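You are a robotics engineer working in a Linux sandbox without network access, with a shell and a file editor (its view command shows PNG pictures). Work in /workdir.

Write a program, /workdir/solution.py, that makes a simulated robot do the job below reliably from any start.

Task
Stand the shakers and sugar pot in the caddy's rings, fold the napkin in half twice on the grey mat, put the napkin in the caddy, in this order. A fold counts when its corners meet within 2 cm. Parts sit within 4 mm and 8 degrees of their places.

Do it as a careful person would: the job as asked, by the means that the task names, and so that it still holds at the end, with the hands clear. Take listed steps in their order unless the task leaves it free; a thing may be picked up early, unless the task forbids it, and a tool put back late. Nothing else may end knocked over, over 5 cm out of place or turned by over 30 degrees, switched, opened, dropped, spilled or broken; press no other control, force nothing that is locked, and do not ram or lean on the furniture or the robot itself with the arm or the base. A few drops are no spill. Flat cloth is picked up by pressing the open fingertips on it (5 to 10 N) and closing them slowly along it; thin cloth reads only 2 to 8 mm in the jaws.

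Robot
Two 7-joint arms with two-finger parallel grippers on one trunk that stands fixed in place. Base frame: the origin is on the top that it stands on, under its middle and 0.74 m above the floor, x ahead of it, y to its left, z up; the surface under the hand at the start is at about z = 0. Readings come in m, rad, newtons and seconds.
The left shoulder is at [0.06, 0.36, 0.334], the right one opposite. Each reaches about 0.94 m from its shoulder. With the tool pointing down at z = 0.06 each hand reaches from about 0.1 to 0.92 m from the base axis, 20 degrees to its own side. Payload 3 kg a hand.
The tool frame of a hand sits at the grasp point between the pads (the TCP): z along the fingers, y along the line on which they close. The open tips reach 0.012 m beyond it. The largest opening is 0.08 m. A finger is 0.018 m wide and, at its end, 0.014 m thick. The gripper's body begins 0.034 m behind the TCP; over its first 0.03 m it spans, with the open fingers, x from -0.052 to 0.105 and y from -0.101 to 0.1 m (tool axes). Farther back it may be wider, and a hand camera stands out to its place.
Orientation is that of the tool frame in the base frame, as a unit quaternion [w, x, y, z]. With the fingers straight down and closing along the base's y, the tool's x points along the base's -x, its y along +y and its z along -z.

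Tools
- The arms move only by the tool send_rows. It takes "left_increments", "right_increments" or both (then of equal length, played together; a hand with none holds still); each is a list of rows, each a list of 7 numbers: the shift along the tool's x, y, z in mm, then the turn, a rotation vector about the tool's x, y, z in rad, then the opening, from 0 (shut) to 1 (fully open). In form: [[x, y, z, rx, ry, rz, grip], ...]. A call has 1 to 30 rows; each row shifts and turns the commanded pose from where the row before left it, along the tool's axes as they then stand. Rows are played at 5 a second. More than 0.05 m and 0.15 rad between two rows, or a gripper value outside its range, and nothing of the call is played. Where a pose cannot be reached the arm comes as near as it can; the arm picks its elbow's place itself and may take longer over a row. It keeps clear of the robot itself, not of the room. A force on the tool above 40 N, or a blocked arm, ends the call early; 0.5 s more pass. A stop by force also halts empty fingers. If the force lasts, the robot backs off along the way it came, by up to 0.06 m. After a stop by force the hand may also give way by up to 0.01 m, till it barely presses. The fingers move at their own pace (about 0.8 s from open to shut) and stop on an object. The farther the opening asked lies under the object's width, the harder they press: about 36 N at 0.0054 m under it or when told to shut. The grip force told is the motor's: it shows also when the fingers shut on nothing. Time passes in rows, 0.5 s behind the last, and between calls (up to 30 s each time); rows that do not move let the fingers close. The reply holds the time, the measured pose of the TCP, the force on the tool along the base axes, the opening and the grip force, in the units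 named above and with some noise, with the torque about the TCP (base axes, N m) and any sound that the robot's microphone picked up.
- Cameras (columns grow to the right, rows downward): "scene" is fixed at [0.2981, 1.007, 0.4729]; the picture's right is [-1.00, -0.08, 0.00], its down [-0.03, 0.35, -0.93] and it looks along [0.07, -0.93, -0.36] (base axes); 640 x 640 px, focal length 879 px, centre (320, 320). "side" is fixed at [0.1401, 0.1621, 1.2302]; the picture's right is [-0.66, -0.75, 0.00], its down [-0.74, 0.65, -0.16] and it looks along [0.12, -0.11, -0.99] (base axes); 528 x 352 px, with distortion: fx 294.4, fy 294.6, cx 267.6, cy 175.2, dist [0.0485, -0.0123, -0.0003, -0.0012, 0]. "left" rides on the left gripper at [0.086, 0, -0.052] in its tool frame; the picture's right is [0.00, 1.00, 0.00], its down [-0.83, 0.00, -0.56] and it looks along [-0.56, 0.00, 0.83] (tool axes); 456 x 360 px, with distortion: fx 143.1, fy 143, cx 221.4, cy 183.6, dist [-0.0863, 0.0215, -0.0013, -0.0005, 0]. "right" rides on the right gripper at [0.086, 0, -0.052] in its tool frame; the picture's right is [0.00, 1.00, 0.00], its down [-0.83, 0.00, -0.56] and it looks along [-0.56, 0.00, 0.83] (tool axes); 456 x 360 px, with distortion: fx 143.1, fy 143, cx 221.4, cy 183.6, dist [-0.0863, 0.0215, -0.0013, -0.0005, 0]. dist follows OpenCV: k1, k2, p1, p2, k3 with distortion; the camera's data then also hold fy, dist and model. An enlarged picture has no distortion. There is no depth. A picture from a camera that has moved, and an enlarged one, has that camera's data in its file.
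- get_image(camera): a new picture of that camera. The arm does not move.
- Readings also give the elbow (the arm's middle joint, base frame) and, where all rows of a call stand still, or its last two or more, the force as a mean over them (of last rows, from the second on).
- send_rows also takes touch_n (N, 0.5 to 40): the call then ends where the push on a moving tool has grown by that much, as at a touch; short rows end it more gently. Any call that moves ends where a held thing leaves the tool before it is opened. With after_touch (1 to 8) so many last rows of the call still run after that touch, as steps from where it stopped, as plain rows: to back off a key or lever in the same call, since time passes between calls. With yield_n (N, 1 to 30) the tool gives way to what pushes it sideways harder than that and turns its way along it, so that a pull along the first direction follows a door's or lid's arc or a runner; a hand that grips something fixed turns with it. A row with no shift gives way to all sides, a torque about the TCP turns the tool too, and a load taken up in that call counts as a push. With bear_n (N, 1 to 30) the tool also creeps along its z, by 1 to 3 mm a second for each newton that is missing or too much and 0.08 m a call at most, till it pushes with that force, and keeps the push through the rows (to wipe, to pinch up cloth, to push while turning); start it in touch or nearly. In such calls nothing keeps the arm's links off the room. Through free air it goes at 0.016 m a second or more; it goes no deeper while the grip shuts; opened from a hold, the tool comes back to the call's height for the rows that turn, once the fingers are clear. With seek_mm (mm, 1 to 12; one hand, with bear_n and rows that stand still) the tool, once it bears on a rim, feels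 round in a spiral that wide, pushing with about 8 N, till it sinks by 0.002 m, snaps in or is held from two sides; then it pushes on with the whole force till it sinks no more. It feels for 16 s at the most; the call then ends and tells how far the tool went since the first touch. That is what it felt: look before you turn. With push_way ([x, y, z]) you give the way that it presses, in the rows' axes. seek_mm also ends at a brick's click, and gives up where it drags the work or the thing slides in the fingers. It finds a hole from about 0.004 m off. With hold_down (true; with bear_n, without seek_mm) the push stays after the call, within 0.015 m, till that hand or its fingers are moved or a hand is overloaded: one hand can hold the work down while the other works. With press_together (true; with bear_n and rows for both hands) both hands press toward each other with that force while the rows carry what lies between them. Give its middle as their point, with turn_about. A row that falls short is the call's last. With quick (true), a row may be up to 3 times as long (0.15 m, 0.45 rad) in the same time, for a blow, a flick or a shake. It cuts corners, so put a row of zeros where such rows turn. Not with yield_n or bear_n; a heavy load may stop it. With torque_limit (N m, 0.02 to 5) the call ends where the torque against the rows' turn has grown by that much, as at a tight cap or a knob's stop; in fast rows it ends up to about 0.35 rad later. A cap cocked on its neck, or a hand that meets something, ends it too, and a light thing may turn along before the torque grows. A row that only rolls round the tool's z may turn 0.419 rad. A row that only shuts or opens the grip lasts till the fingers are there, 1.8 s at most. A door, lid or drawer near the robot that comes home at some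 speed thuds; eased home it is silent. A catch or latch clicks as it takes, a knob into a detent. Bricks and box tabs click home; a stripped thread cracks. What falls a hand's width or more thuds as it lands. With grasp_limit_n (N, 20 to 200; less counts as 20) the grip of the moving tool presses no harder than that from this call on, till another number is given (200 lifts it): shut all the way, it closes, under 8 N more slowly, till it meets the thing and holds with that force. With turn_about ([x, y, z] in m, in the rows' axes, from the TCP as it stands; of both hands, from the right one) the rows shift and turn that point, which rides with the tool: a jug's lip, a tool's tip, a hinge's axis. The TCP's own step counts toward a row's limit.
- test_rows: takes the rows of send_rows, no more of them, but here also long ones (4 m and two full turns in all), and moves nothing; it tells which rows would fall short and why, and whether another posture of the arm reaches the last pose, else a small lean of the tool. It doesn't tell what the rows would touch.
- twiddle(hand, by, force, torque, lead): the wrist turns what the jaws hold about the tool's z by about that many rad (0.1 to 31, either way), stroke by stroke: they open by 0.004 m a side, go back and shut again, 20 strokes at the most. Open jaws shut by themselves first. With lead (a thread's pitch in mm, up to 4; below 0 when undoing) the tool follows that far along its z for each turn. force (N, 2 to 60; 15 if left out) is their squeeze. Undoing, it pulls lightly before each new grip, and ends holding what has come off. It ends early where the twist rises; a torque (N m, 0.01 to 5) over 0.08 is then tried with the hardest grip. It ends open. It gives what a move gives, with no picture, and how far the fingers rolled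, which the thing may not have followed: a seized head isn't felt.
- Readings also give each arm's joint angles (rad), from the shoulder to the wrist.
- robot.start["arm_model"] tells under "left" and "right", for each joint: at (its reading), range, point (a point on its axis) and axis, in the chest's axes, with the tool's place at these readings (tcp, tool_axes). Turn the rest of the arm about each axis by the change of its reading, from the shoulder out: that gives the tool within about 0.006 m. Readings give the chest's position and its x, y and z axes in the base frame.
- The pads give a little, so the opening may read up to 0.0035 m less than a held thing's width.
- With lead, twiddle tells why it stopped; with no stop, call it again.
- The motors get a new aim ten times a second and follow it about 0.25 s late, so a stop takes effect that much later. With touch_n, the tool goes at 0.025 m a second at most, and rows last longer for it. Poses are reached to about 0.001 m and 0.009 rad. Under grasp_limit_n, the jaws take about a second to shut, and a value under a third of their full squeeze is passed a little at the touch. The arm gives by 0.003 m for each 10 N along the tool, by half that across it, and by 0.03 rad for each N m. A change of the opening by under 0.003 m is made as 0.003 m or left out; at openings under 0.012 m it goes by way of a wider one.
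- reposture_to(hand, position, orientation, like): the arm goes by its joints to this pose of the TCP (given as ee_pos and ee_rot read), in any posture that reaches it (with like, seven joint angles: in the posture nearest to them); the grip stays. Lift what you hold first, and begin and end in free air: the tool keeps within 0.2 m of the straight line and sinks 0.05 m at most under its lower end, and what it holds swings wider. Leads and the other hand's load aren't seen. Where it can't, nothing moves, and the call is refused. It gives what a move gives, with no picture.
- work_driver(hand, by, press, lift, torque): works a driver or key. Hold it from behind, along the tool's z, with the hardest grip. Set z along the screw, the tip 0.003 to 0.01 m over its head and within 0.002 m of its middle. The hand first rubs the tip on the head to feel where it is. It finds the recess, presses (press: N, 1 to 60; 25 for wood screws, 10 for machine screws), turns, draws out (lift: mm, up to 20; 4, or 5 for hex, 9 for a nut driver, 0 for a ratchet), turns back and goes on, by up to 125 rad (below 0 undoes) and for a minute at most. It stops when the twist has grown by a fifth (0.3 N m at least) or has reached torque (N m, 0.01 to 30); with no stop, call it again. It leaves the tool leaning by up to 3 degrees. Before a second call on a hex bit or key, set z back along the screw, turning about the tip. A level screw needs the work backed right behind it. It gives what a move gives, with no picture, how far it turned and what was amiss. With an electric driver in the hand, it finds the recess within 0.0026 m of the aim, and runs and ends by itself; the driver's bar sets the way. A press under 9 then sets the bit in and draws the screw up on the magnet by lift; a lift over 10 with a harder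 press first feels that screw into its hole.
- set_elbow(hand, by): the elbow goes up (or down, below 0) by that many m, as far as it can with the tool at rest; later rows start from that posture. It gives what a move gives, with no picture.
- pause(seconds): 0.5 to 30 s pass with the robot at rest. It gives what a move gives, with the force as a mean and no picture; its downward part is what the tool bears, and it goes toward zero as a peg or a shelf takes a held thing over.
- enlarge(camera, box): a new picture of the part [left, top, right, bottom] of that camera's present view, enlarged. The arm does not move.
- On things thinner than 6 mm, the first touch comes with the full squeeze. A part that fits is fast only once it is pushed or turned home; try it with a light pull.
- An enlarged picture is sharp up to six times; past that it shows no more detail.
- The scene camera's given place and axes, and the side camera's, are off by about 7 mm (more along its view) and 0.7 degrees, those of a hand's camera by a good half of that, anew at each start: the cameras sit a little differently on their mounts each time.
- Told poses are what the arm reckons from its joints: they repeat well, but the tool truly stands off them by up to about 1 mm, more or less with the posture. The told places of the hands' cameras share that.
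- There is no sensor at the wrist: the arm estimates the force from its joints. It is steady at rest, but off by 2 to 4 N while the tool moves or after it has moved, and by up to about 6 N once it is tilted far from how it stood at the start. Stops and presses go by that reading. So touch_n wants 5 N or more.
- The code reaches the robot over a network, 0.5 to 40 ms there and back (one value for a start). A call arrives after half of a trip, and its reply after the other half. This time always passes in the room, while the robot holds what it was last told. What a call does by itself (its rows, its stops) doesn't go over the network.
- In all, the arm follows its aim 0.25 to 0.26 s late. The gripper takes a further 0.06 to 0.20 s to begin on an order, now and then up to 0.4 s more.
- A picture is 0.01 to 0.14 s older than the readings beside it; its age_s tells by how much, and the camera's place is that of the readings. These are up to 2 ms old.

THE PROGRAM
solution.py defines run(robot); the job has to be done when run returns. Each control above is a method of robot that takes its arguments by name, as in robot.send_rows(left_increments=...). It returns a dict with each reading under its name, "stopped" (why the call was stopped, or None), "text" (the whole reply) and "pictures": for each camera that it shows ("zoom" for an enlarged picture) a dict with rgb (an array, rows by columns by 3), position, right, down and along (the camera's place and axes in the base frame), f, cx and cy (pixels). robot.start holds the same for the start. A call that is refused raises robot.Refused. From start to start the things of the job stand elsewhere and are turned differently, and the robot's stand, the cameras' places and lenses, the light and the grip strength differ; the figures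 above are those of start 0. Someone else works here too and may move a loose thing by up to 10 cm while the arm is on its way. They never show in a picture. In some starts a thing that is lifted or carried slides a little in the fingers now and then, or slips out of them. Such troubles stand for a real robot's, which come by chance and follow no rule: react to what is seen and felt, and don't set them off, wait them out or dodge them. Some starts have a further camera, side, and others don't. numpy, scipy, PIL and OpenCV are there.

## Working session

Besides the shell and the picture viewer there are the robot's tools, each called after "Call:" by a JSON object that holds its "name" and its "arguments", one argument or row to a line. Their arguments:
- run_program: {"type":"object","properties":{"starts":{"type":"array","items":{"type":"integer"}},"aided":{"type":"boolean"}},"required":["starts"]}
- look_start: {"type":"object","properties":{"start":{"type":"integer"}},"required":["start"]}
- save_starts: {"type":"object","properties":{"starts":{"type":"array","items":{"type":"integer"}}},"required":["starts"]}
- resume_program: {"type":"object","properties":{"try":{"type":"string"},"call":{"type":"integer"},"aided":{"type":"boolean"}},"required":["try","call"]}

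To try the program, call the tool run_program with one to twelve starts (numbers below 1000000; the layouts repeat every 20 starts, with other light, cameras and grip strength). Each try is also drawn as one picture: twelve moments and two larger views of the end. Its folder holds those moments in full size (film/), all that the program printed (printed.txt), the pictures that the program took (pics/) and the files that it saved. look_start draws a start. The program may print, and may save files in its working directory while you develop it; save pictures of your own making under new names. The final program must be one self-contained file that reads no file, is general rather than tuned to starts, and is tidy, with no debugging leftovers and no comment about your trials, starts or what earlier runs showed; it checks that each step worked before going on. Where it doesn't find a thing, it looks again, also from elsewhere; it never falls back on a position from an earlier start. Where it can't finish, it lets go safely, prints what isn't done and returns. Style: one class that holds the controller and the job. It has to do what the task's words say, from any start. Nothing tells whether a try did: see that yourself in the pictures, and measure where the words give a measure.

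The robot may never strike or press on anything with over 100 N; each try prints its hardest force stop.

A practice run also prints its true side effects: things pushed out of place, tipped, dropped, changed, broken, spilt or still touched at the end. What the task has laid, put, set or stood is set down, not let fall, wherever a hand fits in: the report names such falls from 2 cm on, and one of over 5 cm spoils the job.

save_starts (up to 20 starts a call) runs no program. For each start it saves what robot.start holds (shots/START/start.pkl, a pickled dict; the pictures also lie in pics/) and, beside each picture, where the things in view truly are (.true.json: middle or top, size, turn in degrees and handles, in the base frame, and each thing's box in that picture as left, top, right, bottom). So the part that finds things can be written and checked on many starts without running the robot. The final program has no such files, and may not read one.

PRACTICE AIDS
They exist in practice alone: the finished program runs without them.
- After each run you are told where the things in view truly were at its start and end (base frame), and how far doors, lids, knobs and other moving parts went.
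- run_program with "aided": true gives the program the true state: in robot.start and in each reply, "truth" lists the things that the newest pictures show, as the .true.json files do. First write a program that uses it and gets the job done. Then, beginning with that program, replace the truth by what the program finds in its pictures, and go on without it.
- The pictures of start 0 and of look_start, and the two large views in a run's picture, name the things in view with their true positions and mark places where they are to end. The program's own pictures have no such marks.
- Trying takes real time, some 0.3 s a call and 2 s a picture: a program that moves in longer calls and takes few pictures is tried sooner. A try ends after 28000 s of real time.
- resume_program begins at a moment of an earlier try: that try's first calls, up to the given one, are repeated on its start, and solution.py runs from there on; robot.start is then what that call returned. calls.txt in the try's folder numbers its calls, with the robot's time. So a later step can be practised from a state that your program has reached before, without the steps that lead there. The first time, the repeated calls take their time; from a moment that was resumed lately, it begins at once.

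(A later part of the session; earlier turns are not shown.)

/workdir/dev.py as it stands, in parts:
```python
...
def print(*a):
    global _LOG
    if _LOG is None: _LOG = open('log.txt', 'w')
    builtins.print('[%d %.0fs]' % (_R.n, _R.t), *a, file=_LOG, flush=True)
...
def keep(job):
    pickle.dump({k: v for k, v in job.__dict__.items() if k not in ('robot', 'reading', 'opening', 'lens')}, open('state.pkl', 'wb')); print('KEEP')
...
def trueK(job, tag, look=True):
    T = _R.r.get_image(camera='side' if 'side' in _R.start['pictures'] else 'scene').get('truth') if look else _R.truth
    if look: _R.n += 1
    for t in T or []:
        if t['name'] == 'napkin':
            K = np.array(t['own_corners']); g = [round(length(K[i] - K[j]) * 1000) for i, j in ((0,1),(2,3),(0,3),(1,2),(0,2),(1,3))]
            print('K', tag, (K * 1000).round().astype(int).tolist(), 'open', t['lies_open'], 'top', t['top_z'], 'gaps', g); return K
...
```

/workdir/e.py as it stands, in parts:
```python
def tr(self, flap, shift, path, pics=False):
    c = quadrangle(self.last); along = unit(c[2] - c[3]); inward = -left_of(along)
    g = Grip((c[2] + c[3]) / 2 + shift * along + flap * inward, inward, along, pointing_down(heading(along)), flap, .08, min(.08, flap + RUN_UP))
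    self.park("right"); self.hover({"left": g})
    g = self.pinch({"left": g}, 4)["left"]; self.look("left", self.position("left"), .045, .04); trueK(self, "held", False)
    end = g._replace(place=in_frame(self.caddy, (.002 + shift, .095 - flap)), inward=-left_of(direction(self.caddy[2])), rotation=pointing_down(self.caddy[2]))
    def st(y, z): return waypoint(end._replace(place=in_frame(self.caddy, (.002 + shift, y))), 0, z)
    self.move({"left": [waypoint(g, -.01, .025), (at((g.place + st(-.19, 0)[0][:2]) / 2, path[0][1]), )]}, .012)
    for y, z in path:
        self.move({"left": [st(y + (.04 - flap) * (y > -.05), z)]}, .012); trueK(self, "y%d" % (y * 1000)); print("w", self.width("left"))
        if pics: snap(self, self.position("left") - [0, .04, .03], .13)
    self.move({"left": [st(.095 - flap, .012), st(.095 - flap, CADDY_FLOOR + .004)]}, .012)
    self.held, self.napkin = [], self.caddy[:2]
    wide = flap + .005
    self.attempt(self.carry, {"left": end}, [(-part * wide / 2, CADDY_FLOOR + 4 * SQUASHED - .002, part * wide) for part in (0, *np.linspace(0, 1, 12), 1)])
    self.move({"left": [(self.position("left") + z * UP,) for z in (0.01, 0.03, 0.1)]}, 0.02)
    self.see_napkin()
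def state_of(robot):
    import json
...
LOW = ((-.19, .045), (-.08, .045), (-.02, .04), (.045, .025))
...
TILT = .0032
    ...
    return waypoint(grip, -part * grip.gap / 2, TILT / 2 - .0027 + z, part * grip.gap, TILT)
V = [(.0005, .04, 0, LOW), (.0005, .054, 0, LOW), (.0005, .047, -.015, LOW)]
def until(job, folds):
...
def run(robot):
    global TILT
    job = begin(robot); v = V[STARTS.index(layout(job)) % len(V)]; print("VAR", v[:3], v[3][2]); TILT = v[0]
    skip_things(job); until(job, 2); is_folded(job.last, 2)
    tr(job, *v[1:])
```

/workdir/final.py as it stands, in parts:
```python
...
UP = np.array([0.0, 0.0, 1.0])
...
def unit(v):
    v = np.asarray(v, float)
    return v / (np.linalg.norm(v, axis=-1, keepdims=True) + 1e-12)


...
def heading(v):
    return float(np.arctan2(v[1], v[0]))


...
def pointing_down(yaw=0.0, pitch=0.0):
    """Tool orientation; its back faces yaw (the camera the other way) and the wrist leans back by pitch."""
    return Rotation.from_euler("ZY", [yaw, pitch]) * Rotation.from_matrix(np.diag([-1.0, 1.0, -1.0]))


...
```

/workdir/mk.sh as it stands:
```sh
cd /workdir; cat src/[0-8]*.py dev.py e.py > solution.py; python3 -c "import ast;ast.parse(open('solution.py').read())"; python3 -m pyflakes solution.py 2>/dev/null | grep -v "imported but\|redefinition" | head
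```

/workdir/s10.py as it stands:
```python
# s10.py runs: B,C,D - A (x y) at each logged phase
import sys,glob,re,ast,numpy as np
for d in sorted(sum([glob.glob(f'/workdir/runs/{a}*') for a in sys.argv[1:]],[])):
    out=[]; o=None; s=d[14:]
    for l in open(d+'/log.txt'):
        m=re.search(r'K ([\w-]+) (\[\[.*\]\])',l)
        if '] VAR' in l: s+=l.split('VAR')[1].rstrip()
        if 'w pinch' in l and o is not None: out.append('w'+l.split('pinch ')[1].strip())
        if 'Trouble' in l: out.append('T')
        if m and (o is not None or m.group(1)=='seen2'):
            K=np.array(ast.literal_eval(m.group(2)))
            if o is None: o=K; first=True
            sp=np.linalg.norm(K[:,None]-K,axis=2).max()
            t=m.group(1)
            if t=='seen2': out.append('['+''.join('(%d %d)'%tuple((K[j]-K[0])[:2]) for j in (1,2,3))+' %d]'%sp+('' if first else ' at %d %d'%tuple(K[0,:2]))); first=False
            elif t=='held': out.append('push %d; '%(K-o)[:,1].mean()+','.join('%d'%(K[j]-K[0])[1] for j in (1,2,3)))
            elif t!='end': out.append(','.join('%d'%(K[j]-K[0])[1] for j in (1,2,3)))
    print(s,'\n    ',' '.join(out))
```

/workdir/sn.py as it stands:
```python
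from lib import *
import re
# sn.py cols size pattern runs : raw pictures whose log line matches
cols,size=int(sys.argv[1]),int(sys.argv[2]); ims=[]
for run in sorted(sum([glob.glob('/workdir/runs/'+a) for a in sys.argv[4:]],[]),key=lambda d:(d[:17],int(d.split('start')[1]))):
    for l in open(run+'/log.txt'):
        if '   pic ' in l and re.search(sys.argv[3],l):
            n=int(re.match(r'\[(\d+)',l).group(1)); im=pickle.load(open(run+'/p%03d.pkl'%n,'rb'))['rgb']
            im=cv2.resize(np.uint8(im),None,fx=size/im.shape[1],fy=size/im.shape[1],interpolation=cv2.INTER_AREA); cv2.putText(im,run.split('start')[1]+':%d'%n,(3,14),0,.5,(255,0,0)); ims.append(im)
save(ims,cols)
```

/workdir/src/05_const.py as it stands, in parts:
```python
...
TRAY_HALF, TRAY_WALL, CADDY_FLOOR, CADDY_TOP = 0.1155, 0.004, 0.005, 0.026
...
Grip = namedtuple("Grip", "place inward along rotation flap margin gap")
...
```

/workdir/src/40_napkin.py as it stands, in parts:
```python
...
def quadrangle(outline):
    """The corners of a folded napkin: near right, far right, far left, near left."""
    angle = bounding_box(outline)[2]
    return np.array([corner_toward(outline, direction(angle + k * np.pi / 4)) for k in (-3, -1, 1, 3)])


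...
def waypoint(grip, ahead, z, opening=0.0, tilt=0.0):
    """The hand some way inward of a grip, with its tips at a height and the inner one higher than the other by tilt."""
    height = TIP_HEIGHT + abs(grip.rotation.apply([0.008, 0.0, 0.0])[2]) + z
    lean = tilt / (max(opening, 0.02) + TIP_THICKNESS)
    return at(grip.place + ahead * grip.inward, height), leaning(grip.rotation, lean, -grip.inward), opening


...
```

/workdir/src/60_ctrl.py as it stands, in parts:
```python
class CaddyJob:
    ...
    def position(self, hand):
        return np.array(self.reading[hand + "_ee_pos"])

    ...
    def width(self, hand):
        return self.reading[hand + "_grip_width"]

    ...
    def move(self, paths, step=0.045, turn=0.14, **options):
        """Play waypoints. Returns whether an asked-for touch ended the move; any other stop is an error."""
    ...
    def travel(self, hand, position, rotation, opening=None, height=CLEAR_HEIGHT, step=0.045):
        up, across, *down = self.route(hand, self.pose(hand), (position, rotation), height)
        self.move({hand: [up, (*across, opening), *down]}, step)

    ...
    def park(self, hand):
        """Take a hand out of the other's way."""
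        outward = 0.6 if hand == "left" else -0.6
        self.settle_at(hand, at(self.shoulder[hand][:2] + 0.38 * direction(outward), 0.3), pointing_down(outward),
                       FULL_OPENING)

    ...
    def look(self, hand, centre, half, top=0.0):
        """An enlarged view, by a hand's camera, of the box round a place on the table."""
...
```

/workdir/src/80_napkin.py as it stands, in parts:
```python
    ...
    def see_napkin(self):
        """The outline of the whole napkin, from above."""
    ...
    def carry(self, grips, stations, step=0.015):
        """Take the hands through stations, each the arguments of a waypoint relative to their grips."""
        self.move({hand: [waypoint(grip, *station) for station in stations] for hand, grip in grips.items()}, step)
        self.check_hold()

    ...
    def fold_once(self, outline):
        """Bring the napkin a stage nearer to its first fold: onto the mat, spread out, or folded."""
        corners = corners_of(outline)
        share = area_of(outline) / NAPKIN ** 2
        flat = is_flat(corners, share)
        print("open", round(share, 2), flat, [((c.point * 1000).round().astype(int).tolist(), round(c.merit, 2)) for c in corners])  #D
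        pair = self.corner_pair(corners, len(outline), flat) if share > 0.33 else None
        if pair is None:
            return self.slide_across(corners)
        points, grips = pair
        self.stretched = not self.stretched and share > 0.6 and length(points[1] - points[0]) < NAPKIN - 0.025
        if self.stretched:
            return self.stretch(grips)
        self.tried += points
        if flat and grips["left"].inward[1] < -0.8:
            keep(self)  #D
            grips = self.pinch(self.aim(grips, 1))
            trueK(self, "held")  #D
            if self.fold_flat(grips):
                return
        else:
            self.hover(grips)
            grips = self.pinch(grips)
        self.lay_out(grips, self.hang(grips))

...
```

Call:
{"name": "run_program", "arguments": {
  "starts": [0,2,3,4,5,6,7,8,9,10,11,13],
  "aided": true
}}

```text
start 0: the program ran to its end; ended at 254 s after 119 calls; force stops 0; side effects: none; picture: runs/119_start0/film.png
truly, at the start (base frame, m): shaker middle [0.137, 0.21, 0.037], turned 102.0 degrees; shaker middle [0.464, 0.287, 0.037], turned 108.0 degrees; sugar pot middle [0.249, 0.316, 0.037], turned 91.0 degrees; napkin middle [0.276, 0.108, 0.014], its own corners [[0.219, 0.187, 0.001], [0.19, 0.031, 0.001], [0.351, 0.022, 0.001], [0.353, 0.205, 0.001]], 30% lying open; grey mat top [0.4, -0.285, 0.0], turned 90.0 degrees; caddy top [0.575, 0.125, 0.005], turned 90.0 degrees; caddy middle [0.544, 0.125, 0.013], turned 90.0 degrees
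truly, at the end (base frame, m): shaker middle [0.137, 0.21, 0.037], turned 102.0 degrees; shaker middle [0.464, 0.287, 0.037], turned 108.0 degrees; sugar pot middle [0.249, 0.316, 0.037], turned 91.0 degrees; napkin middle [0.576, 0.12, 0.01], its own corners [[0.508, 0.016, 0.02], [0.503, 0.043, 0.006], [0.491, 0.044, 0.011], [0.503, 0.049, 0.014]], 27% lying open; grey mat top [0.4, -0.285, 0.0], turned 90.0 degrees; caddy top [0.574, 0.128, 0.005], turned 90.0 degrees; caddy middle [0.543, 0.127, 0.013], turned 90.0 degrees

start 2: the program ran to its end; ended at 257 s after 118 calls; force stops 0; side effects: none; picture: runs/119_start2/film.png
truly, at the start (base frame, m): shaker middle [0.093, 0.122, 0.037], turned 121.0 degrees; shaker middle [0.362, 0.236, 0.037], turned 91.0 degrees; sugar pot middle [0.284, 0.255, 0.037], turned 125.0 degrees; napkin middle [0.276, 0.108, 0.014], its own corners [[0.219, 0.187, 0.001], [0.19, 0.031, 0.001], [0.351, 0.022, 0.001], [0.353, 0.205, 0.001]], 30% lying open; grey mat top [0.4, -0.285, 0.0], turned 90.0 degrees; caddy top [0.575, 0.125, 0.005], turned 90.0 degrees; caddy middle [0.544, 0.125, 0.013], turned 90.0 degrees
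truly, at the end (base frame, m): shaker middle [0.093, 0.122, 0.037], turned 121.0 degrees; shaker middle [0.362, 0.236, 0.037], turned 91.0 degrees; sugar pot middle [0.284, 0.255, 0.037], turned 125.0 degrees; napkin middle [0.581, 0.129, 0.011], its own corners [[0.503, 0.039, 0.012], [0.505, 0.046, 0.01], [0.49, 0.056, 0.009], [0.528, 0.05, 0.013]], 26% lying open; grey mat top [0.4, -0.285, 0.0], turned 90.0 degrees; caddy top [0.575, 0.13, 0.005], turned 91.0 degrees; caddy middle [0.544, 0.13, 0.013], turned 91.0 degrees

start 3: the program ran to its end; ended at 251 s after 119 calls; force stops 0; side effects: none; picture: runs/119_start3/film.png
truly, at the start (base frame, m): shaker middle [0.132, 0.166, 0.037], turned 78.0 degrees; shaker middle [0.346, 0.255, 0.037], turned 122.0 degrees; sugar pot middle [0.369, 0.358, 0.037], turned 122.0 degrees; napkin middle [0.276, 0.108, 0.014], its own corners [[0.219, 0.187, 0.001], [0.19, 0.031, 0.001], [0.351, 0.022, 0.001], [0.353, 0.205, 0.001]], 30% lying open; grey mat top [0.4, -0.285, 0.0], turned 90.0 degrees; caddy top [0.575, 0.125, 0.005], turned 90.0 degrees; caddy middle [0.544, 0.125, 0.013], turned 90.0 degrees
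truly, at the end (base frame, m): shaker middle [0.132, 0.166, 0.037], turned 78.0 degrees; shaker middle [0.346, 0.255, 0.037], turned 122.0 degrees; sugar pot middle [0.369, 0.358, 0.037], turned 122.0 degrees; napkin middle [0.575, 0.12, 0.011], its own corners [[0.491, 0.038, 0.008], [0.494, 0.05, 0.007], [0.476, 0.047, 0.008], [0.526, 0.044, 0.014]], 26% lying open; grey mat top [0.4, -0.285, 0.0], turned 90.0 degrees; caddy top [0.575, 0.127, 0.005], turned 90.0 degrees; caddy middle [0.544, 0.127, 0.013], turned 90.0 degrees

start 4: the program ran to its end; ended at 258 s after 119 calls; force stops 0; side effects: none; picture: runs/119_start4/film.png
truly, at the start (base frame, m): shaker middle [0.144, 0.21, 0.037], turned 123.0 degrees; shaker middle [0.272, 0.238, 0.037], turned 83.0 degrees; sugar pot middle [0.324, 0.335, 0.037], turned 128.0 degrees; napkin middle [0.276, 0.108, 0.014], its own corners [[0.219, 0.187, 0.001], [0.19, 0.031, 0.001], [0.351, 0.022, 0.001], [0.353, 0.205, 0.001]], 30% lying open; grey mat top [0.4, -0.285, 0.0], turned 90.0 degrees; caddy top [0.575, 0.125, 0.005], turned 90.0 degrees; caddy middle [0.544, 0.125, 0.013], turned 90.0 degrees
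truly, at the end (base frame, m): shaker middle [0.144, 0.21, 0.037], turned 123.0 degrees; shaker middle [0.272, 0.238, 0.037], turned 83.0 degrees; sugar pot middle [0.324, 0.335, 0.037], turned 128.0 degrees; napkin middle [0.579, 0.123, 0.01], its own corners [[0.503, 0.033, 0.01], [0.504, 0.042, 0.008], [0.493, 0.043, 0.009], [0.501, 0.047, 0.012]], 26% lying open; grey mat top [0.4, -0.285, 0.0], turned 90.0 degrees; caddy top [0.575, 0.126, 0.005], turned 90.0 degrees; caddy middle [0.544, 0.126, 0.013], turned 90.0 degrees

start 5: the program ran to its end; ended at 257 s after 120 calls; force stops 0; side effects: none; picture: runs/119_start5/film.png
truly, at the start (base frame, m): shaker middle [0.239, 0.242, 0.037], turned 112.0 degrees; shaker middle [0.349, 0.246, 0.037], turned 105.0 degrees; sugar pot middle [0.331, 0.344, 0.037], turned 70.0 degrees; napkin middle [0.276, 0.108, 0.014], its own corners [[0.219, 0.187, 0.001], [0.19, 0.031, 0.001], [0.351, 0.022, 0.001], [0.353, 0.205, 0.001]], 30% lying open; grey mat top [0.4, -0.285, 0.0], turned 90.0 degrees; caddy top [0.575, 0.125, 0.005], turned 90.0 degrees; caddy middle [0.544, 0.125, 0.013], turned 90.0 degrees
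truly, at the end (base frame, m): shaker middle [0.239, 0.242, 0.037], turned 112.0 degrees; shaker middle [0.349, 0.246, 0.037], turned 105.0 degrees; sugar pot middle [0.331, 0.344, 0.037], turned 70.0 degrees; napkin middle [0.582, 0.125, 0.012], its own corners [[0.504, 0.037, 0.007], [0.507, 0.054, 0.007], [0.496, 0.044, 0.01], [0.504, 0.048, 0.012]], 24% lying open; grey mat top [0.4, -0.285, 0.0], turned 90.0 degrees; caddy top [0.575, 0.126, 0.005], turned 90.0 degrees; caddy middle [0.544, 0.126, 0.013], turned 90.0 degrees

start 6: the program ran to its end; ended at 252 s after 119 calls; force stops 0; side effects: none; picture: runs/119_start6/film.png
truly, at the start (base frame, m): shaker middle [0.125, 0.162, 0.037], turned 93.0 degrees; shaker middle [0.314, 0.233, 0.037], turned 103.0 degrees; sugar pot middle [0.402, 0.348, 0.037], turned 111.0 degrees; napkin middle [0.276, 0.108, 0.014], its own corners [[0.219, 0.187, 0.001], [0.19, 0.031, 0.001], [0.351, 0.022, 0.001], [0.353, 0.205, 0.001]], 30% lying open; grey mat top [0.4, -0.285, 0.0], turned 90.0 degrees; caddy top [0.575, 0.125, 0.005], turned 90.0 degrees; caddy middle [0.544, 0.125, 0.013], turned 90.0 degrees
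truly, at the end (base frame, m): shaker middle [0.125, 0.162, 0.037], turned 93.0 degrees; shaker middle [0.314, 0.233, 0.037], turned 103.0 degrees; sugar pot middle [0.402, 0.348, 0.037], turned 111.0 degrees; napkin middle [0.581, 0.123, 0.011], its own corners [[0.505, 0.03, 0.008], [0.511, 0.042, 0.007], [0.499, 0.037, 0.01], [0.522, 0.047, 0.017]], 25% lying open; grey mat top [0.4, -0.285, 0.0], turned 90.0 degrees; caddy top [0.575, 0.129, 0.005], turned 90.0 degrees; caddy middle [0.544, 0.129, 0.013], turned 90.0 degrees

start 7: the program ran to its end; ended at 264 s after 120 calls; force stops 0; side effects: none; picture: runs/119_start7/film.png
truly, at the start (base frame, m): shaker middle [0.125, 0.198, 0.037], turned 65.0 degrees; shaker middle [0.417, 0.291, 0.037], turned 123.0 degrees; sugar pot middle [0.284, 0.267, 0.037], turned 100.0 degrees; napkin middle [0.276, 0.108, 0.014], its own corners [[0.219, 0.187, 0.001], [0.19, 0.031, 0.001], [0.351, 0.022, 0.001], [0.353, 0.205, 0.001]], 30% lying open; grey mat top [0.4, -0.285, 0.0], turned 90.0 degrees; caddy top [0.575, 0.125, 0.005], turned 90.0 degrees; caddy middle [0.544, 0.125, 0.013], turned 90.0 degrees
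truly, at the end (base frame, m): shaker middle [0.125, 0.198, 0.037], turned 65.0 degrees; shaker middle [0.417, 0.291, 0.037], turned 123.0 degrees; sugar pot middle [0.284, 0.267, 0.037], turned 100.0 degrees; napkin middle [0.587, 0.126, 0.011], its own corners [[0.514, 0.031, 0.01], [0.518, 0.044, 0.007], [0.506, 0.04, 0.011], [0.524, 0.045, 0.013]], 25% lying open; grey mat top [0.4, -0.285, 0.0], turned 90.0 degrees; caddy top [0.575, 0.125, 0.005], turned 90.0 degrees; caddy middle [0.544, 0.125, 0.013], turned 90.0 degrees

start 8: the program ran to its end; ended at 254 s after 120 calls; force stops 0; side effects: none; picture: runs/119_start8/film.png
truly, at the start (base frame, m): shaker middle [0.129, 0.158, 0.037], turned 82.0 degrees; shaker middle [0.294, 0.255, 0.037], turned 126.0 degrees; sugar pot middle [0.411, 0.356, 0.037], turned 107.0 degrees; napkin middle [0.276, 0.108, 0.014], its own corners [[0.219, 0.187, 0.001], [0.19, 0.031, 0.001], [0.351, 0.022, 0.001], [0.353, 0.205, 0.001]], 30% lying open; grey mat top [0.4, -0.285, 0.0], turned 90.0 degrees; caddy top [0.575, 0.125, 0.005], turned 90.0 degrees; caddy middle [0.544, 0.125, 0.013], turned 90.0 degrees
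truly, at the end (base frame, m): shaker middle [0.129, 0.158, 0.037], turned 82.0 degrees; shaker middle [0.294, 0.255, 0.037], turned 126.0 degrees; sugar pot middle [0.411, 0.356, 0.037], turned 107.0 degrees; napkin middle [0.582, 0.123, 0.011], its own corners [[0.509, 0.029, 0.008], [0.513, 0.042, 0.007], [0.506, 0.035, 0.011], [0.54, 0.036, 0.009]], 25% lying open; grey mat top [0.4, -0.285, 0.0], turned 90.0 degrees; caddy top [0.575, 0.125, 0.005], turned 90.0 degrees; caddy middle [0.544, 0.125, 0.013], turned 90.0 degrees

start 9: the program ran to its end; ended at 257 s after 119 calls; force stops 0; side effects: none; picture: runs/119_start9/film.png
truly, at the start (base frame, m): shaker middle [0.17, 0.244, 0.037], turned 77.0 degrees; shaker middle [0.234, 0.257, 0.037], turned 87.0 degrees; sugar pot middle [0.266, 0.326, 0.037], turned 115.0 degrees; napkin middle [0.276, 0.108, 0.014], its own corners [[0.219, 0.187, 0.001], [0.19, 0.031, 0.001], [0.351, 0.022, 0.001], [0.353, 0.205, 0.001]], 30% lying open; grey mat top [0.4, -0.285, 0.0], turned 90.0 degrees; caddy top [0.575, 0.125, 0.005], turned 90.0 degrees; caddy middle [0.544, 0.125, 0.013], turned 90.0 degrees
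truly, at the end (base frame, m): shaker middle [0.17, 0.244, 0.037], turned 77.0 degrees; shaker middle [0.234, 0.257, 0.037], turned 87.0 degrees; sugar pot middle [0.266, 0.326, 0.037], turned 115.0 degrees; napkin middle [0.576, 0.123, 0.01], its own corners [[0.494, 0.035, 0.009], [0.5, 0.045, 0.008], [0.487, 0.046, 0.008], [0.518, 0.051, 0.015]], 25% lying open; grey mat top [0.4, -0.285, 0.0], turned 90.0 degrees; caddy top [0.574, 0.128, 0.005], turned 90.0 degrees; caddy middle [0.543, 0.128, 0.013], turned 90.0 degrees

start 10: the program ran to its end; ended at 252 s after 118 calls; force stops 0; side effects: none; picture: runs/119_start10/film.png
truly, at the start (base frame, m): shaker middle [0.123, 0.161, 0.037], turned 78.0 degrees; shaker middle [0.363, 0.246, 0.037], turned 99.0 degrees; sugar pot middle [0.377, 0.341, 0.037], turned 104.0 degrees; napkin middle [0.276, 0.108, 0.014], its own corners [[0.219, 0.187, 0.001], [0.19, 0.031, 0.001], [0.351, 0.022, 0.001], [0.353, 0.205, 0.001]], 30% lying open; grey mat top [0.4, -0.285, 0.0], turned 90.0 degrees; caddy top [0.575, 0.125, 0.005], turned 90.0 degrees; caddy middle [0.544, 0.125, 0.013], turned 90.0 degrees
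truly, at the end (base frame, m): shaker middle [0.123, 0.161, 0.037], turned 78.0 degrees; shaker middle [0.363, 0.246, 0.037], turned 99.0 degrees; sugar pot middle [0.377, 0.341, 0.037], turned 104.0 degrees; napkin middle [0.585, 0.122, 0.011], its own corners [[0.512, 0.027, 0.011], [0.511, 0.038, 0.007], [0.504, 0.037, 0.011], [0.528, 0.048, 0.016]], 25% lying open; grey mat top [0.4, -0.285, 0.0], turned 90.0 degrees; caddy top [0.575, 0.125, 0.005], turned 90.0 degrees; caddy middle [0.544, 0.125, 0.013], turned 90.0 degrees

start 11: the program ran to its end; ended at 255 s after 119 calls; force stops 0; side effects: none; picture: runs/119_start11/film.png
truly, at the start (base frame, m): shaker middle [0.244, 0.311, 0.037], turned 69.0 degrees; shaker middle [0.311, 0.247, 0.037], turned 105.0 degrees; sugar pot middle [0.321, 0.332, 0.037], turned 118.0 degrees; napkin middle [0.276, 0.108, 0.014], its own corners [[0.219, 0.187, 0.001], [0.19, 0.031, 0.001], [0.351, 0.022, 0.001], [0.353, 0.205, 0.001]], 30% lying open; grey mat top [0.4, -0.285, 0.0], turned 90.0 degrees; caddy top [0.575, 0.125, 0.005], turned 90.0 degrees; caddy middle [0.544, 0.125, 0.013], turned 90.0 degrees
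truly, at the end (base frame, m): shaker middle [0.244, 0.311, 0.037], turned 69.0 degrees; shaker middle [0.311, 0.247, 0.037], turned 105.0 degrees; sugar pot middle [0.321, 0.332, 0.037], turned 118.0 degrees; napkin middle [0.581, 0.128, 0.011], its own corners [[0.508, 0.032, 0.015], [0.512, 0.049, 0.007], [0.502, 0.048, 0.009], [0.516, 0.046, 0.009]], 25% lying open; grey mat top [0.4, -0.285, 0.0], turned 90.0 degrees; caddy top [0.575, 0.128, 0.005], turned 90.0 degrees; caddy middle [0.544, 0.128, 0.013], turned 90.0 degrees

start 13: the program ran to its end; ended at 106 s after 49 calls; force stops 0; side effects: none; picture: runs/119_start13/film.png
truly, at the start (base frame, m): shaker middle [0.132, 0.218, 0.037], turned 95.0 degrees; shaker middle [0.311, 0.205, 0.037], turned 75.0 degrees; sugar pot middle [0.24, 0.234, 0.037], turned 127.0 degrees; napkin middle [0.226, 0.058, 0.014], its own corners [[0.169, 0.137, 0.001], [0.14, -0.019, 0.001], [0.301, -0.028, 0.001], [0.303, 0.155, 0.001]], 30% lying open; grey mat top [0.35, -0.335, 0.0], turned 90.0 degrees; caddy top [0.525, 0.075, 0.005], turned 90.0 degrees; caddy middle [0.494, 0.075, 0.013], turned 90.0 degrees
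truly, at the end (base frame, m): shaker middle [0.132, 0.218, 0.037], turned 95.0 degrees; shaker middle [0.311, 0.205, 0.037], turned 75.0 degrees; sugar pot middle [0.24, 0.234, 0.037], turned 127.0 degrees; napkin middle [0.45, -0.243, 0.002], its own corners [[0.279, -0.404, 0.013], [0.279, -0.089, 0.001], [0.616, -0.077, 0.001], [0.607, -0.336, 0.002]], 90% lying open; grey mat top [0.35, -0.335, 0.0], turned 90.0 degrees; caddy top [0.525, 0.075, 0.005], turned 90.0 degrees
EXC RuntimeError: no corner of the napkin can be reached
```

```bash
cd /workdir; python3 s10.py 119; grep -h "press" runs/119_start*/log.txt | grep -v "), (" ; python3 sn.py 6 300 'left tr look' '119_*'
```

```text
119_start0 (0.0005, 0.04, 0) (-0.02, 0.04) 
     [(2 9)(-6 0)(6 5) 15] w[0.0026] push -7; 9,0,5 10,7,9 17,17,21 27,29,30 19,21,25 [(-5 27)(-17 28)(-5 33) 33] at 508 16
119_start10 (0.0005, 0.04, 0) (-0.02, 0.04) 
     [(2 8)(-6 3)(6 11) 18] w[0.0046] push -7; 8,3,15 8,5,13 8,5,16 2,0,5 11,10,16 [(-1 11)(-8 10)(16 21) 26] at 512 27
119_start11 (0.0005, 0.054, 0) (-0.02, 0.04) 
     [(3 8)(-3 5)(8 5) 11] w[0.0033] push -7; 8,5,3 8,6,0 13,10,7 7,7,5 13,13,11 [(4 17)(-6 16)(8 14) 19] at 508 32
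119_start13 (0.0005, 0.047, -0.015) (-0.02, 0.04) 
     
119_start2 (0.0005, 0.054, 0) (-0.02, 0.04) 
     [(4 6)(-5 5)(7 7) 14] w[0.0041] push -8; 6,6,9 5,8,7 6,14,13 0,10,4 7,18,15 [(2 7)(-13 17)(25 11) 38] at 503 39
119_start3 (0.0005, 0.047, -0.015) (-0.02, 0.04) 
     [(2 6)(-12 0)(4 1) 16] w[0.0051] push -16; 7,-3,3 6,3,1 7,1,1 6,5,0 11,9,6 [(3 12)(-15 9)(35 6) 50] at 491 38
119_start4 (0.0005, 0.04, 0) (-0.02, 0.04) 
     [(3 7)(-7 3)(6 7) 15] w[0.0041] push -7; 6,2,5 6,4,3 7,5,7 7,9,7 9,10,13 [(1 9)(-10 10)(-2 14) 14] at 503 33
119_start5 (0.0005, 0.054, 0) (-0.02, 0.04) 
     [(2 7)(-7 -1)(3 1) 13] w[0.0034] push -14; 8,-1,-1 9,1,-1 11,1,0 7,1,1 15,5,6 [(3 17)(-8 7)(0 11) 17] at 504 37
119_start6 (0.0005, 0.047, -0.015) (-0.02, 0.04) 
     [(4 6)(-4 0)(6 3) 12] w[0.0034] push -12; 6,-1,12 5,1,7 7,1,12 7,7,5 11,6,16 [(6 12)(-6 7)(17 17) 26] at 505 30
119_start7 (0.0005, 0.04, 0) (-0.02, 0.04) 
     [(2 7)(-5 0)(3 5) 11] w[0.0031] push -5; 7,-1,5 7,1,5 9,1,7 10,6,8 12,7,11 [(4 13)(-8 9)(10 14) 18] at 514 31
119_start8 (0.0005, 0.054, 0) (-0.02, 0.04) 
     [(2 7)(-5 0)(6 3) 11] w[0.0033] push -12; 7,-1,6 8,1,-2 9,2,4 7,5,1 13,4,5 [(4 13)(-3 6)(31 7) 34] at 509 29
119_start9 (0.0005, 0.047, -0.015) (-0.02, 0.04) 
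     [(3 8)(-9 8)(7 6) 17] w[0.0032] push -10; 8,8,15 7,10,12 7,8,14 7,8,4 9,10,15 [(6 10)(-7 11)(24 16) 32] at 494 35
[102 229s] press [(np.float64(0.0141), 7.1, 0.71)]
[101 228s] press [(np.float64(0.0147), 10.8, 0.707)]
[101 230s] press [(np.float64(0.0142), 8.2, 0.738)]
[101 232s] press [(np.float64(0.0136), 7.4, 0.726)]
[101 226s] press [(np.float64(0.0145), 8.0, 0.691)]
[102 232s] press [(np.float64(0.0143), 6.7, 0.688)]
[102 231s] press [(np.float64(0.0144), 9.1, 0.75)]
[101 226s] press [(np.float64(0.0146), 8.2, 0.7)]
[102 237s] press [(np.float64(0.0147), 13.1, 0.707)]
[102 228s] press [(np.float64(0.0147), 7.9, 0.738)]
[102 233s] press [(np.float64(0.0149), 9.1, 0.691)]
```

View /workdir/v/m.png

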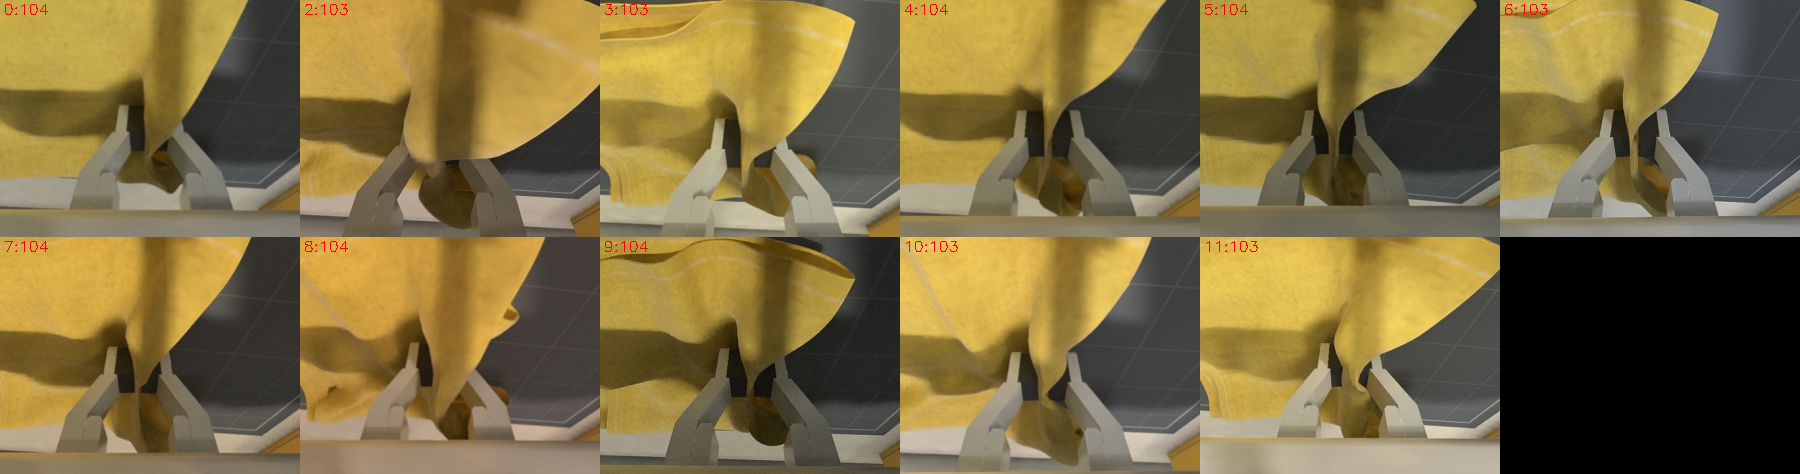

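```bash
cd /workdir && sed -i "s/','.join('%d'%(K\[j\]-K\[0\])\[1\] for j in (1,2,3))/ph(K)/g" s10.py && sed -i "2a ph=lambda K:','.join('%d'%(K[j]-K[0])[0 if '-x' in sys.argv else 1] for j in (1,2,3))" s10.py && python3 s10.py 119 110 -x | grep -v "^1"; python3 ov.py 6 0.0007 seen2:-1 '119_*'
```

```text
     [(5 6)(-10 -5)(8 -3) 19] [(5 6)(-10 -5)(8 -3) 19] at 407 -297 w[0.0035] push -13; 5,-10,9 7,-10,8 6,-11,9 6,-11,8 [(6 5)(-11 -4)(8 -10) 20] at 490 63
     [(4 7)(-4 -2)(9 -4) 14] [(4 7)(-4 -2)(9 -4) 14] at 411 -297 w[0.003] push -12; 5,-3,12 5,-3,12 6,-3,11 6,-3,9 [(6 17)(-3 8)(9 8) 18] at 497 42
     [(4 5)(-3 2)(8 4) 14] [(4 5)(-3 2)(8 4) 14] at 413 -280 w[0.0027] push -11; 2,-3,9 2,-4,8 0,-9,3 0,-9,3 [(-1 22)(-10 27)(3 33) 33] at 520 19
     [(4 6)(-8 -3)(6 -1) 15] [(4 6)(-8 -3)(6 -1) 15] at 417 -298 w[0.0031] push -17; 3,-7,16 6,-7,18 9,-7,29 9,-7,29 [(9 15)(-7 9)(29 11) 36] at 506 32
     [(4 6)(-13 -4)(2 -5) 20] [(4 6)(-13 -4)(2 -5) 20] at 412 -297 w[0.0102] push -17; 3,-13,3 4,-13,2 4,-14,3 4,-14,4 [(4 7)(-14 -5)(4 -5) 21] at 513 46
     [(3 6)(-17 -3)(0 -3) 21] [(3 6)(-17 -3)(0 -3) 21] at 420 -298 w[0.0039] push -11; 3,-16,3 3,-17,2 2,-16,3 2,-16,2 [(2 6)(-16 -7)(2 -7) 22] at 516 48
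     [(2 6)(-4 -3)(5 0) 12] [(2 6)(-4 -3)(5 0) 12] at 419 -299 w[0.0034] push -7; 2,-4,16 3,-4,15 5,-3,18 5,-3,18 [(5 15)(-3 3)(18 13) 24] at 504 38
     [(2 5)(-2 -3)(9 9) 17] [(2 5)(-2 -3)(9 9) 17] at 424 -291 w[0.0111] push -18; 2,-3,7 6,-1,13 6,-2,10 8,-1,13 [(8 14)(-1 12)(12 20) 23] at 488 36
     [(2 9)(-6 0)(6 5) 15] w[0.0026] push -7; 2,-5,7 4,-4,9 0,-8,4 -1,-12,-2 -3,-15,-4 [(-5 27)(-17 28)(-5 33) 33] at 508 16
     [(2 8)(-6 3)(6 11) 18] w[0.0046] push -7; 2,-6,13 3,-5,16 1,-5,12 2,-5,11 -1,-7,11 [(-1 11)(-8 10)(16 21) 26] at 512 27
     [(3 8)(-3 5)(8 5) 11] w[0.0033] push -7; 2,-3,11 4,-1,11 4,-3,11 6,-3,10 5,-5,9 [(4 17)(-6 16)(8 14) 19] at 508 32
     
     [(4 6)(-5 5)(7 7) 14] w[0.0041] push -8; 4,-4,16 5,-2,19 5,-6,20 5,-8,22 3,-10,18 [(2 7)(-13 17)(25 11) 38] at 503 39
     [(2 6)(-12 0)(4 1) 16] w[0.0051] push -16; 2,-10,9 4,-11,18 4,-11,26 4,-14,28 3,-15,26 [(3 12)(-15 9)(35 6) 50] at 491 38
     [(3 7)(-7 3)(6 7) 15] w[0.0041] push -7; 3,-6,8 5,-5,9 3,-7,6 4,-8,3 2,-9,1 [(1 9)(-10 10)(-2 14) 14] at 503 33
     [(2 7)(-7 -1)(3 1) 13] w[0.0034] push -14; 1,-7,5 2,-7,4 2,-8,5 5,-6,5 5,-7,4 [(3 17)(-8 7)(0 11) 17] at 504 37
     [(4 6)(-4 0)(6 3) 12] w[0.0034] push -12; 3,-5,16 6,-4,18 5,-5,16 6,-6,17 5,-7,15 [(6 12)(-6 7)(17 17) 26] at 505 30
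     [(2 7)(-5 0)(3 5) 11] w[0.0031] push -5; 2,-4,10 4,-5,12 3,-6,9 6,-7,6 4,-8,7 [(4 13)(-8 9)(10 14) 18] at 514 31
     [(2 7)(-5 0)(6 3) 11] w[0.0033] push -12; 2,-4,26 4,-3,26 3,-3,27 7,-2,29 6,-1,30 [(4 13)(-3 6)(31 7) 34] at 509 29
     [(3 8)(-9 8)(7 6) 17] w[0.0032] push -10; 2,-9,16 4,-7,18 3,-8,17 5,-7,18 4,-8,19 [(6 10)(-7 11)(24 16) 32] at 494 35
```

View /workdir/v/m.png

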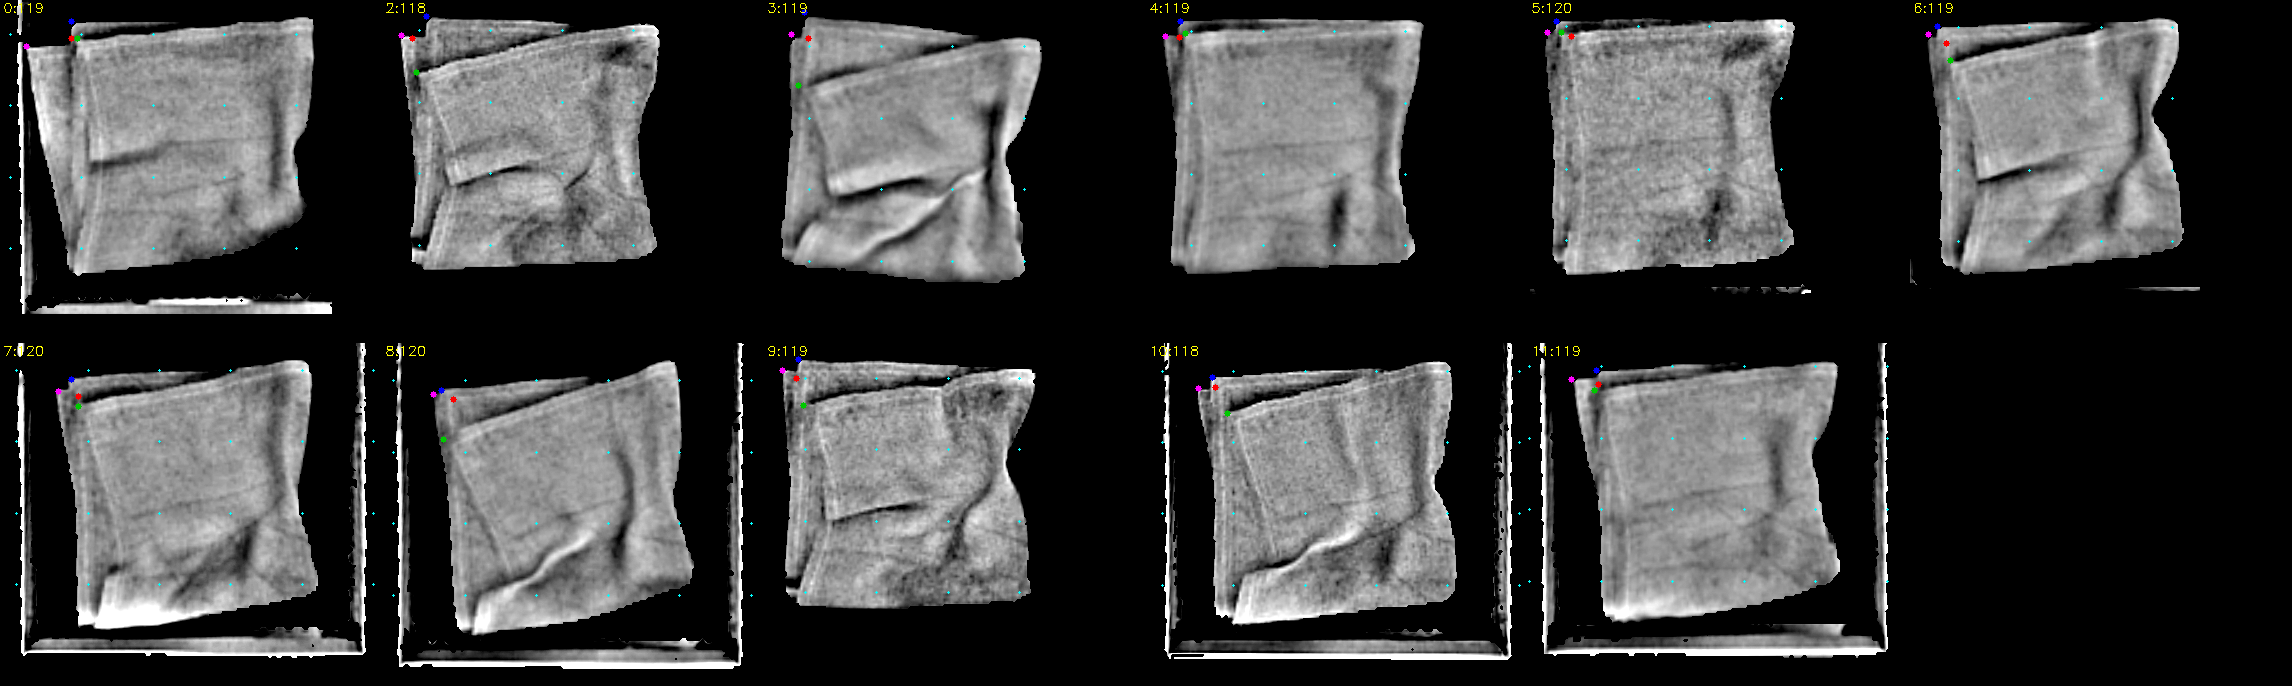

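```bash
cd /workdir; grep -v "pic \|tcp" runs/119_start13/log.txt | tail -14 | cut -c1-220
python3 - <<'EOF'
s=open('e.py').read()
s=s.replace('''    self.see_napkin()
def state_of''','''    self.last = self.see_napkin()
def iron(self, tilt, off, slant, first=.018):
    c = quadrangle(self.last); toward, side = unit(c[0] - c[1]), unit(c[2] - c[1])
    out = unit(toward - slant * side); pin = c[1] + first * toward + off * side
    g = Grip(pin, out, None, pointing_down(heading(out) + np.pi / 2), 0, 0, 0)
    self.park("right")
    self.travel("left", *waypoint(g, 0.007, .08)[:2], 0.0)
    z = CADDY_FLOOR - .0003 + tilt / 2
    self.carry({"left": g}, [(.007, z + k, 0.0) for k in (.04, .04, .02, .008, .003)] + [(.007 + o / 2, z, o, tilt) for o in (0, *np.linspace(0, .08, 14), .08)], .02)
    print("iron", self.position("left")[2], self.reading["left_ft_force"])
    self.move({"left": [(self.position("left") + z * UP,) for z in (0.01, 0.03, 0.1)]}, 0.02)
    self.last = self.see_napkin()
def state_of''')
s=s.replace('''        self.move({"left": [st(y + (.04 - flap) * (y > -.05), z)]}, .012); trueK(self, "y%d" % (y * 1000)); print("w", self.width("left"))''','''        self.move({"left": [st(y + (.04 - flap) * (y > -.05), z)]}, .012)''')
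s=s.replace('self.look("left", self.position("left"), .045, .04); trueK(self, "held", False)','trueK(self, "held")')
s=s.replace('''V = [(.0005, .04, 0, LOW), (.0005, .054, 0, LOW), (.0005, .047, -.015, LOW)]''','''V = [(.047, .001), (.054, .001), (.047, .003), (.054, .003)]''')
s=s.replace('''print("VAR", v[:3], v[3][2]); TILT = v[0]''','''print("VAR", v); TILT = .0005''').replace('''    tr(job, *v[1:])
''','''    tr(job, v[0], 0, LOW); keep(job); iron(job, v[1], .07, .25); iron(job, v[1], .035, 0.0, .03)
''').replace('11, 13]','11, 12]')
open('e.py','w').write(s)
EOF
sh mk.sh
```

```text
         ~^^^^^^^
  File "solution.py", line 1636, in run
    skip_things(job); until(job, 2); is_folded(job.last, 2)
                      ~~~~~^^^^^^^^
  File "solution.py", line 1630, in until
    else: job.fold_once(o)
          ~~~~~~~~~~~~~^^^
  File "solution.py", line 1408, in fold_once
    return self.slide_across(corners)
           ~~~~~~~~~~~~~~~~~^^^^^^^^^
  File "solution.py", line 1286, in slide_across
    raise RuntimeError("no corner of the napkin can be reached")
RuntimeError: no corner of the napkin can be reached
```

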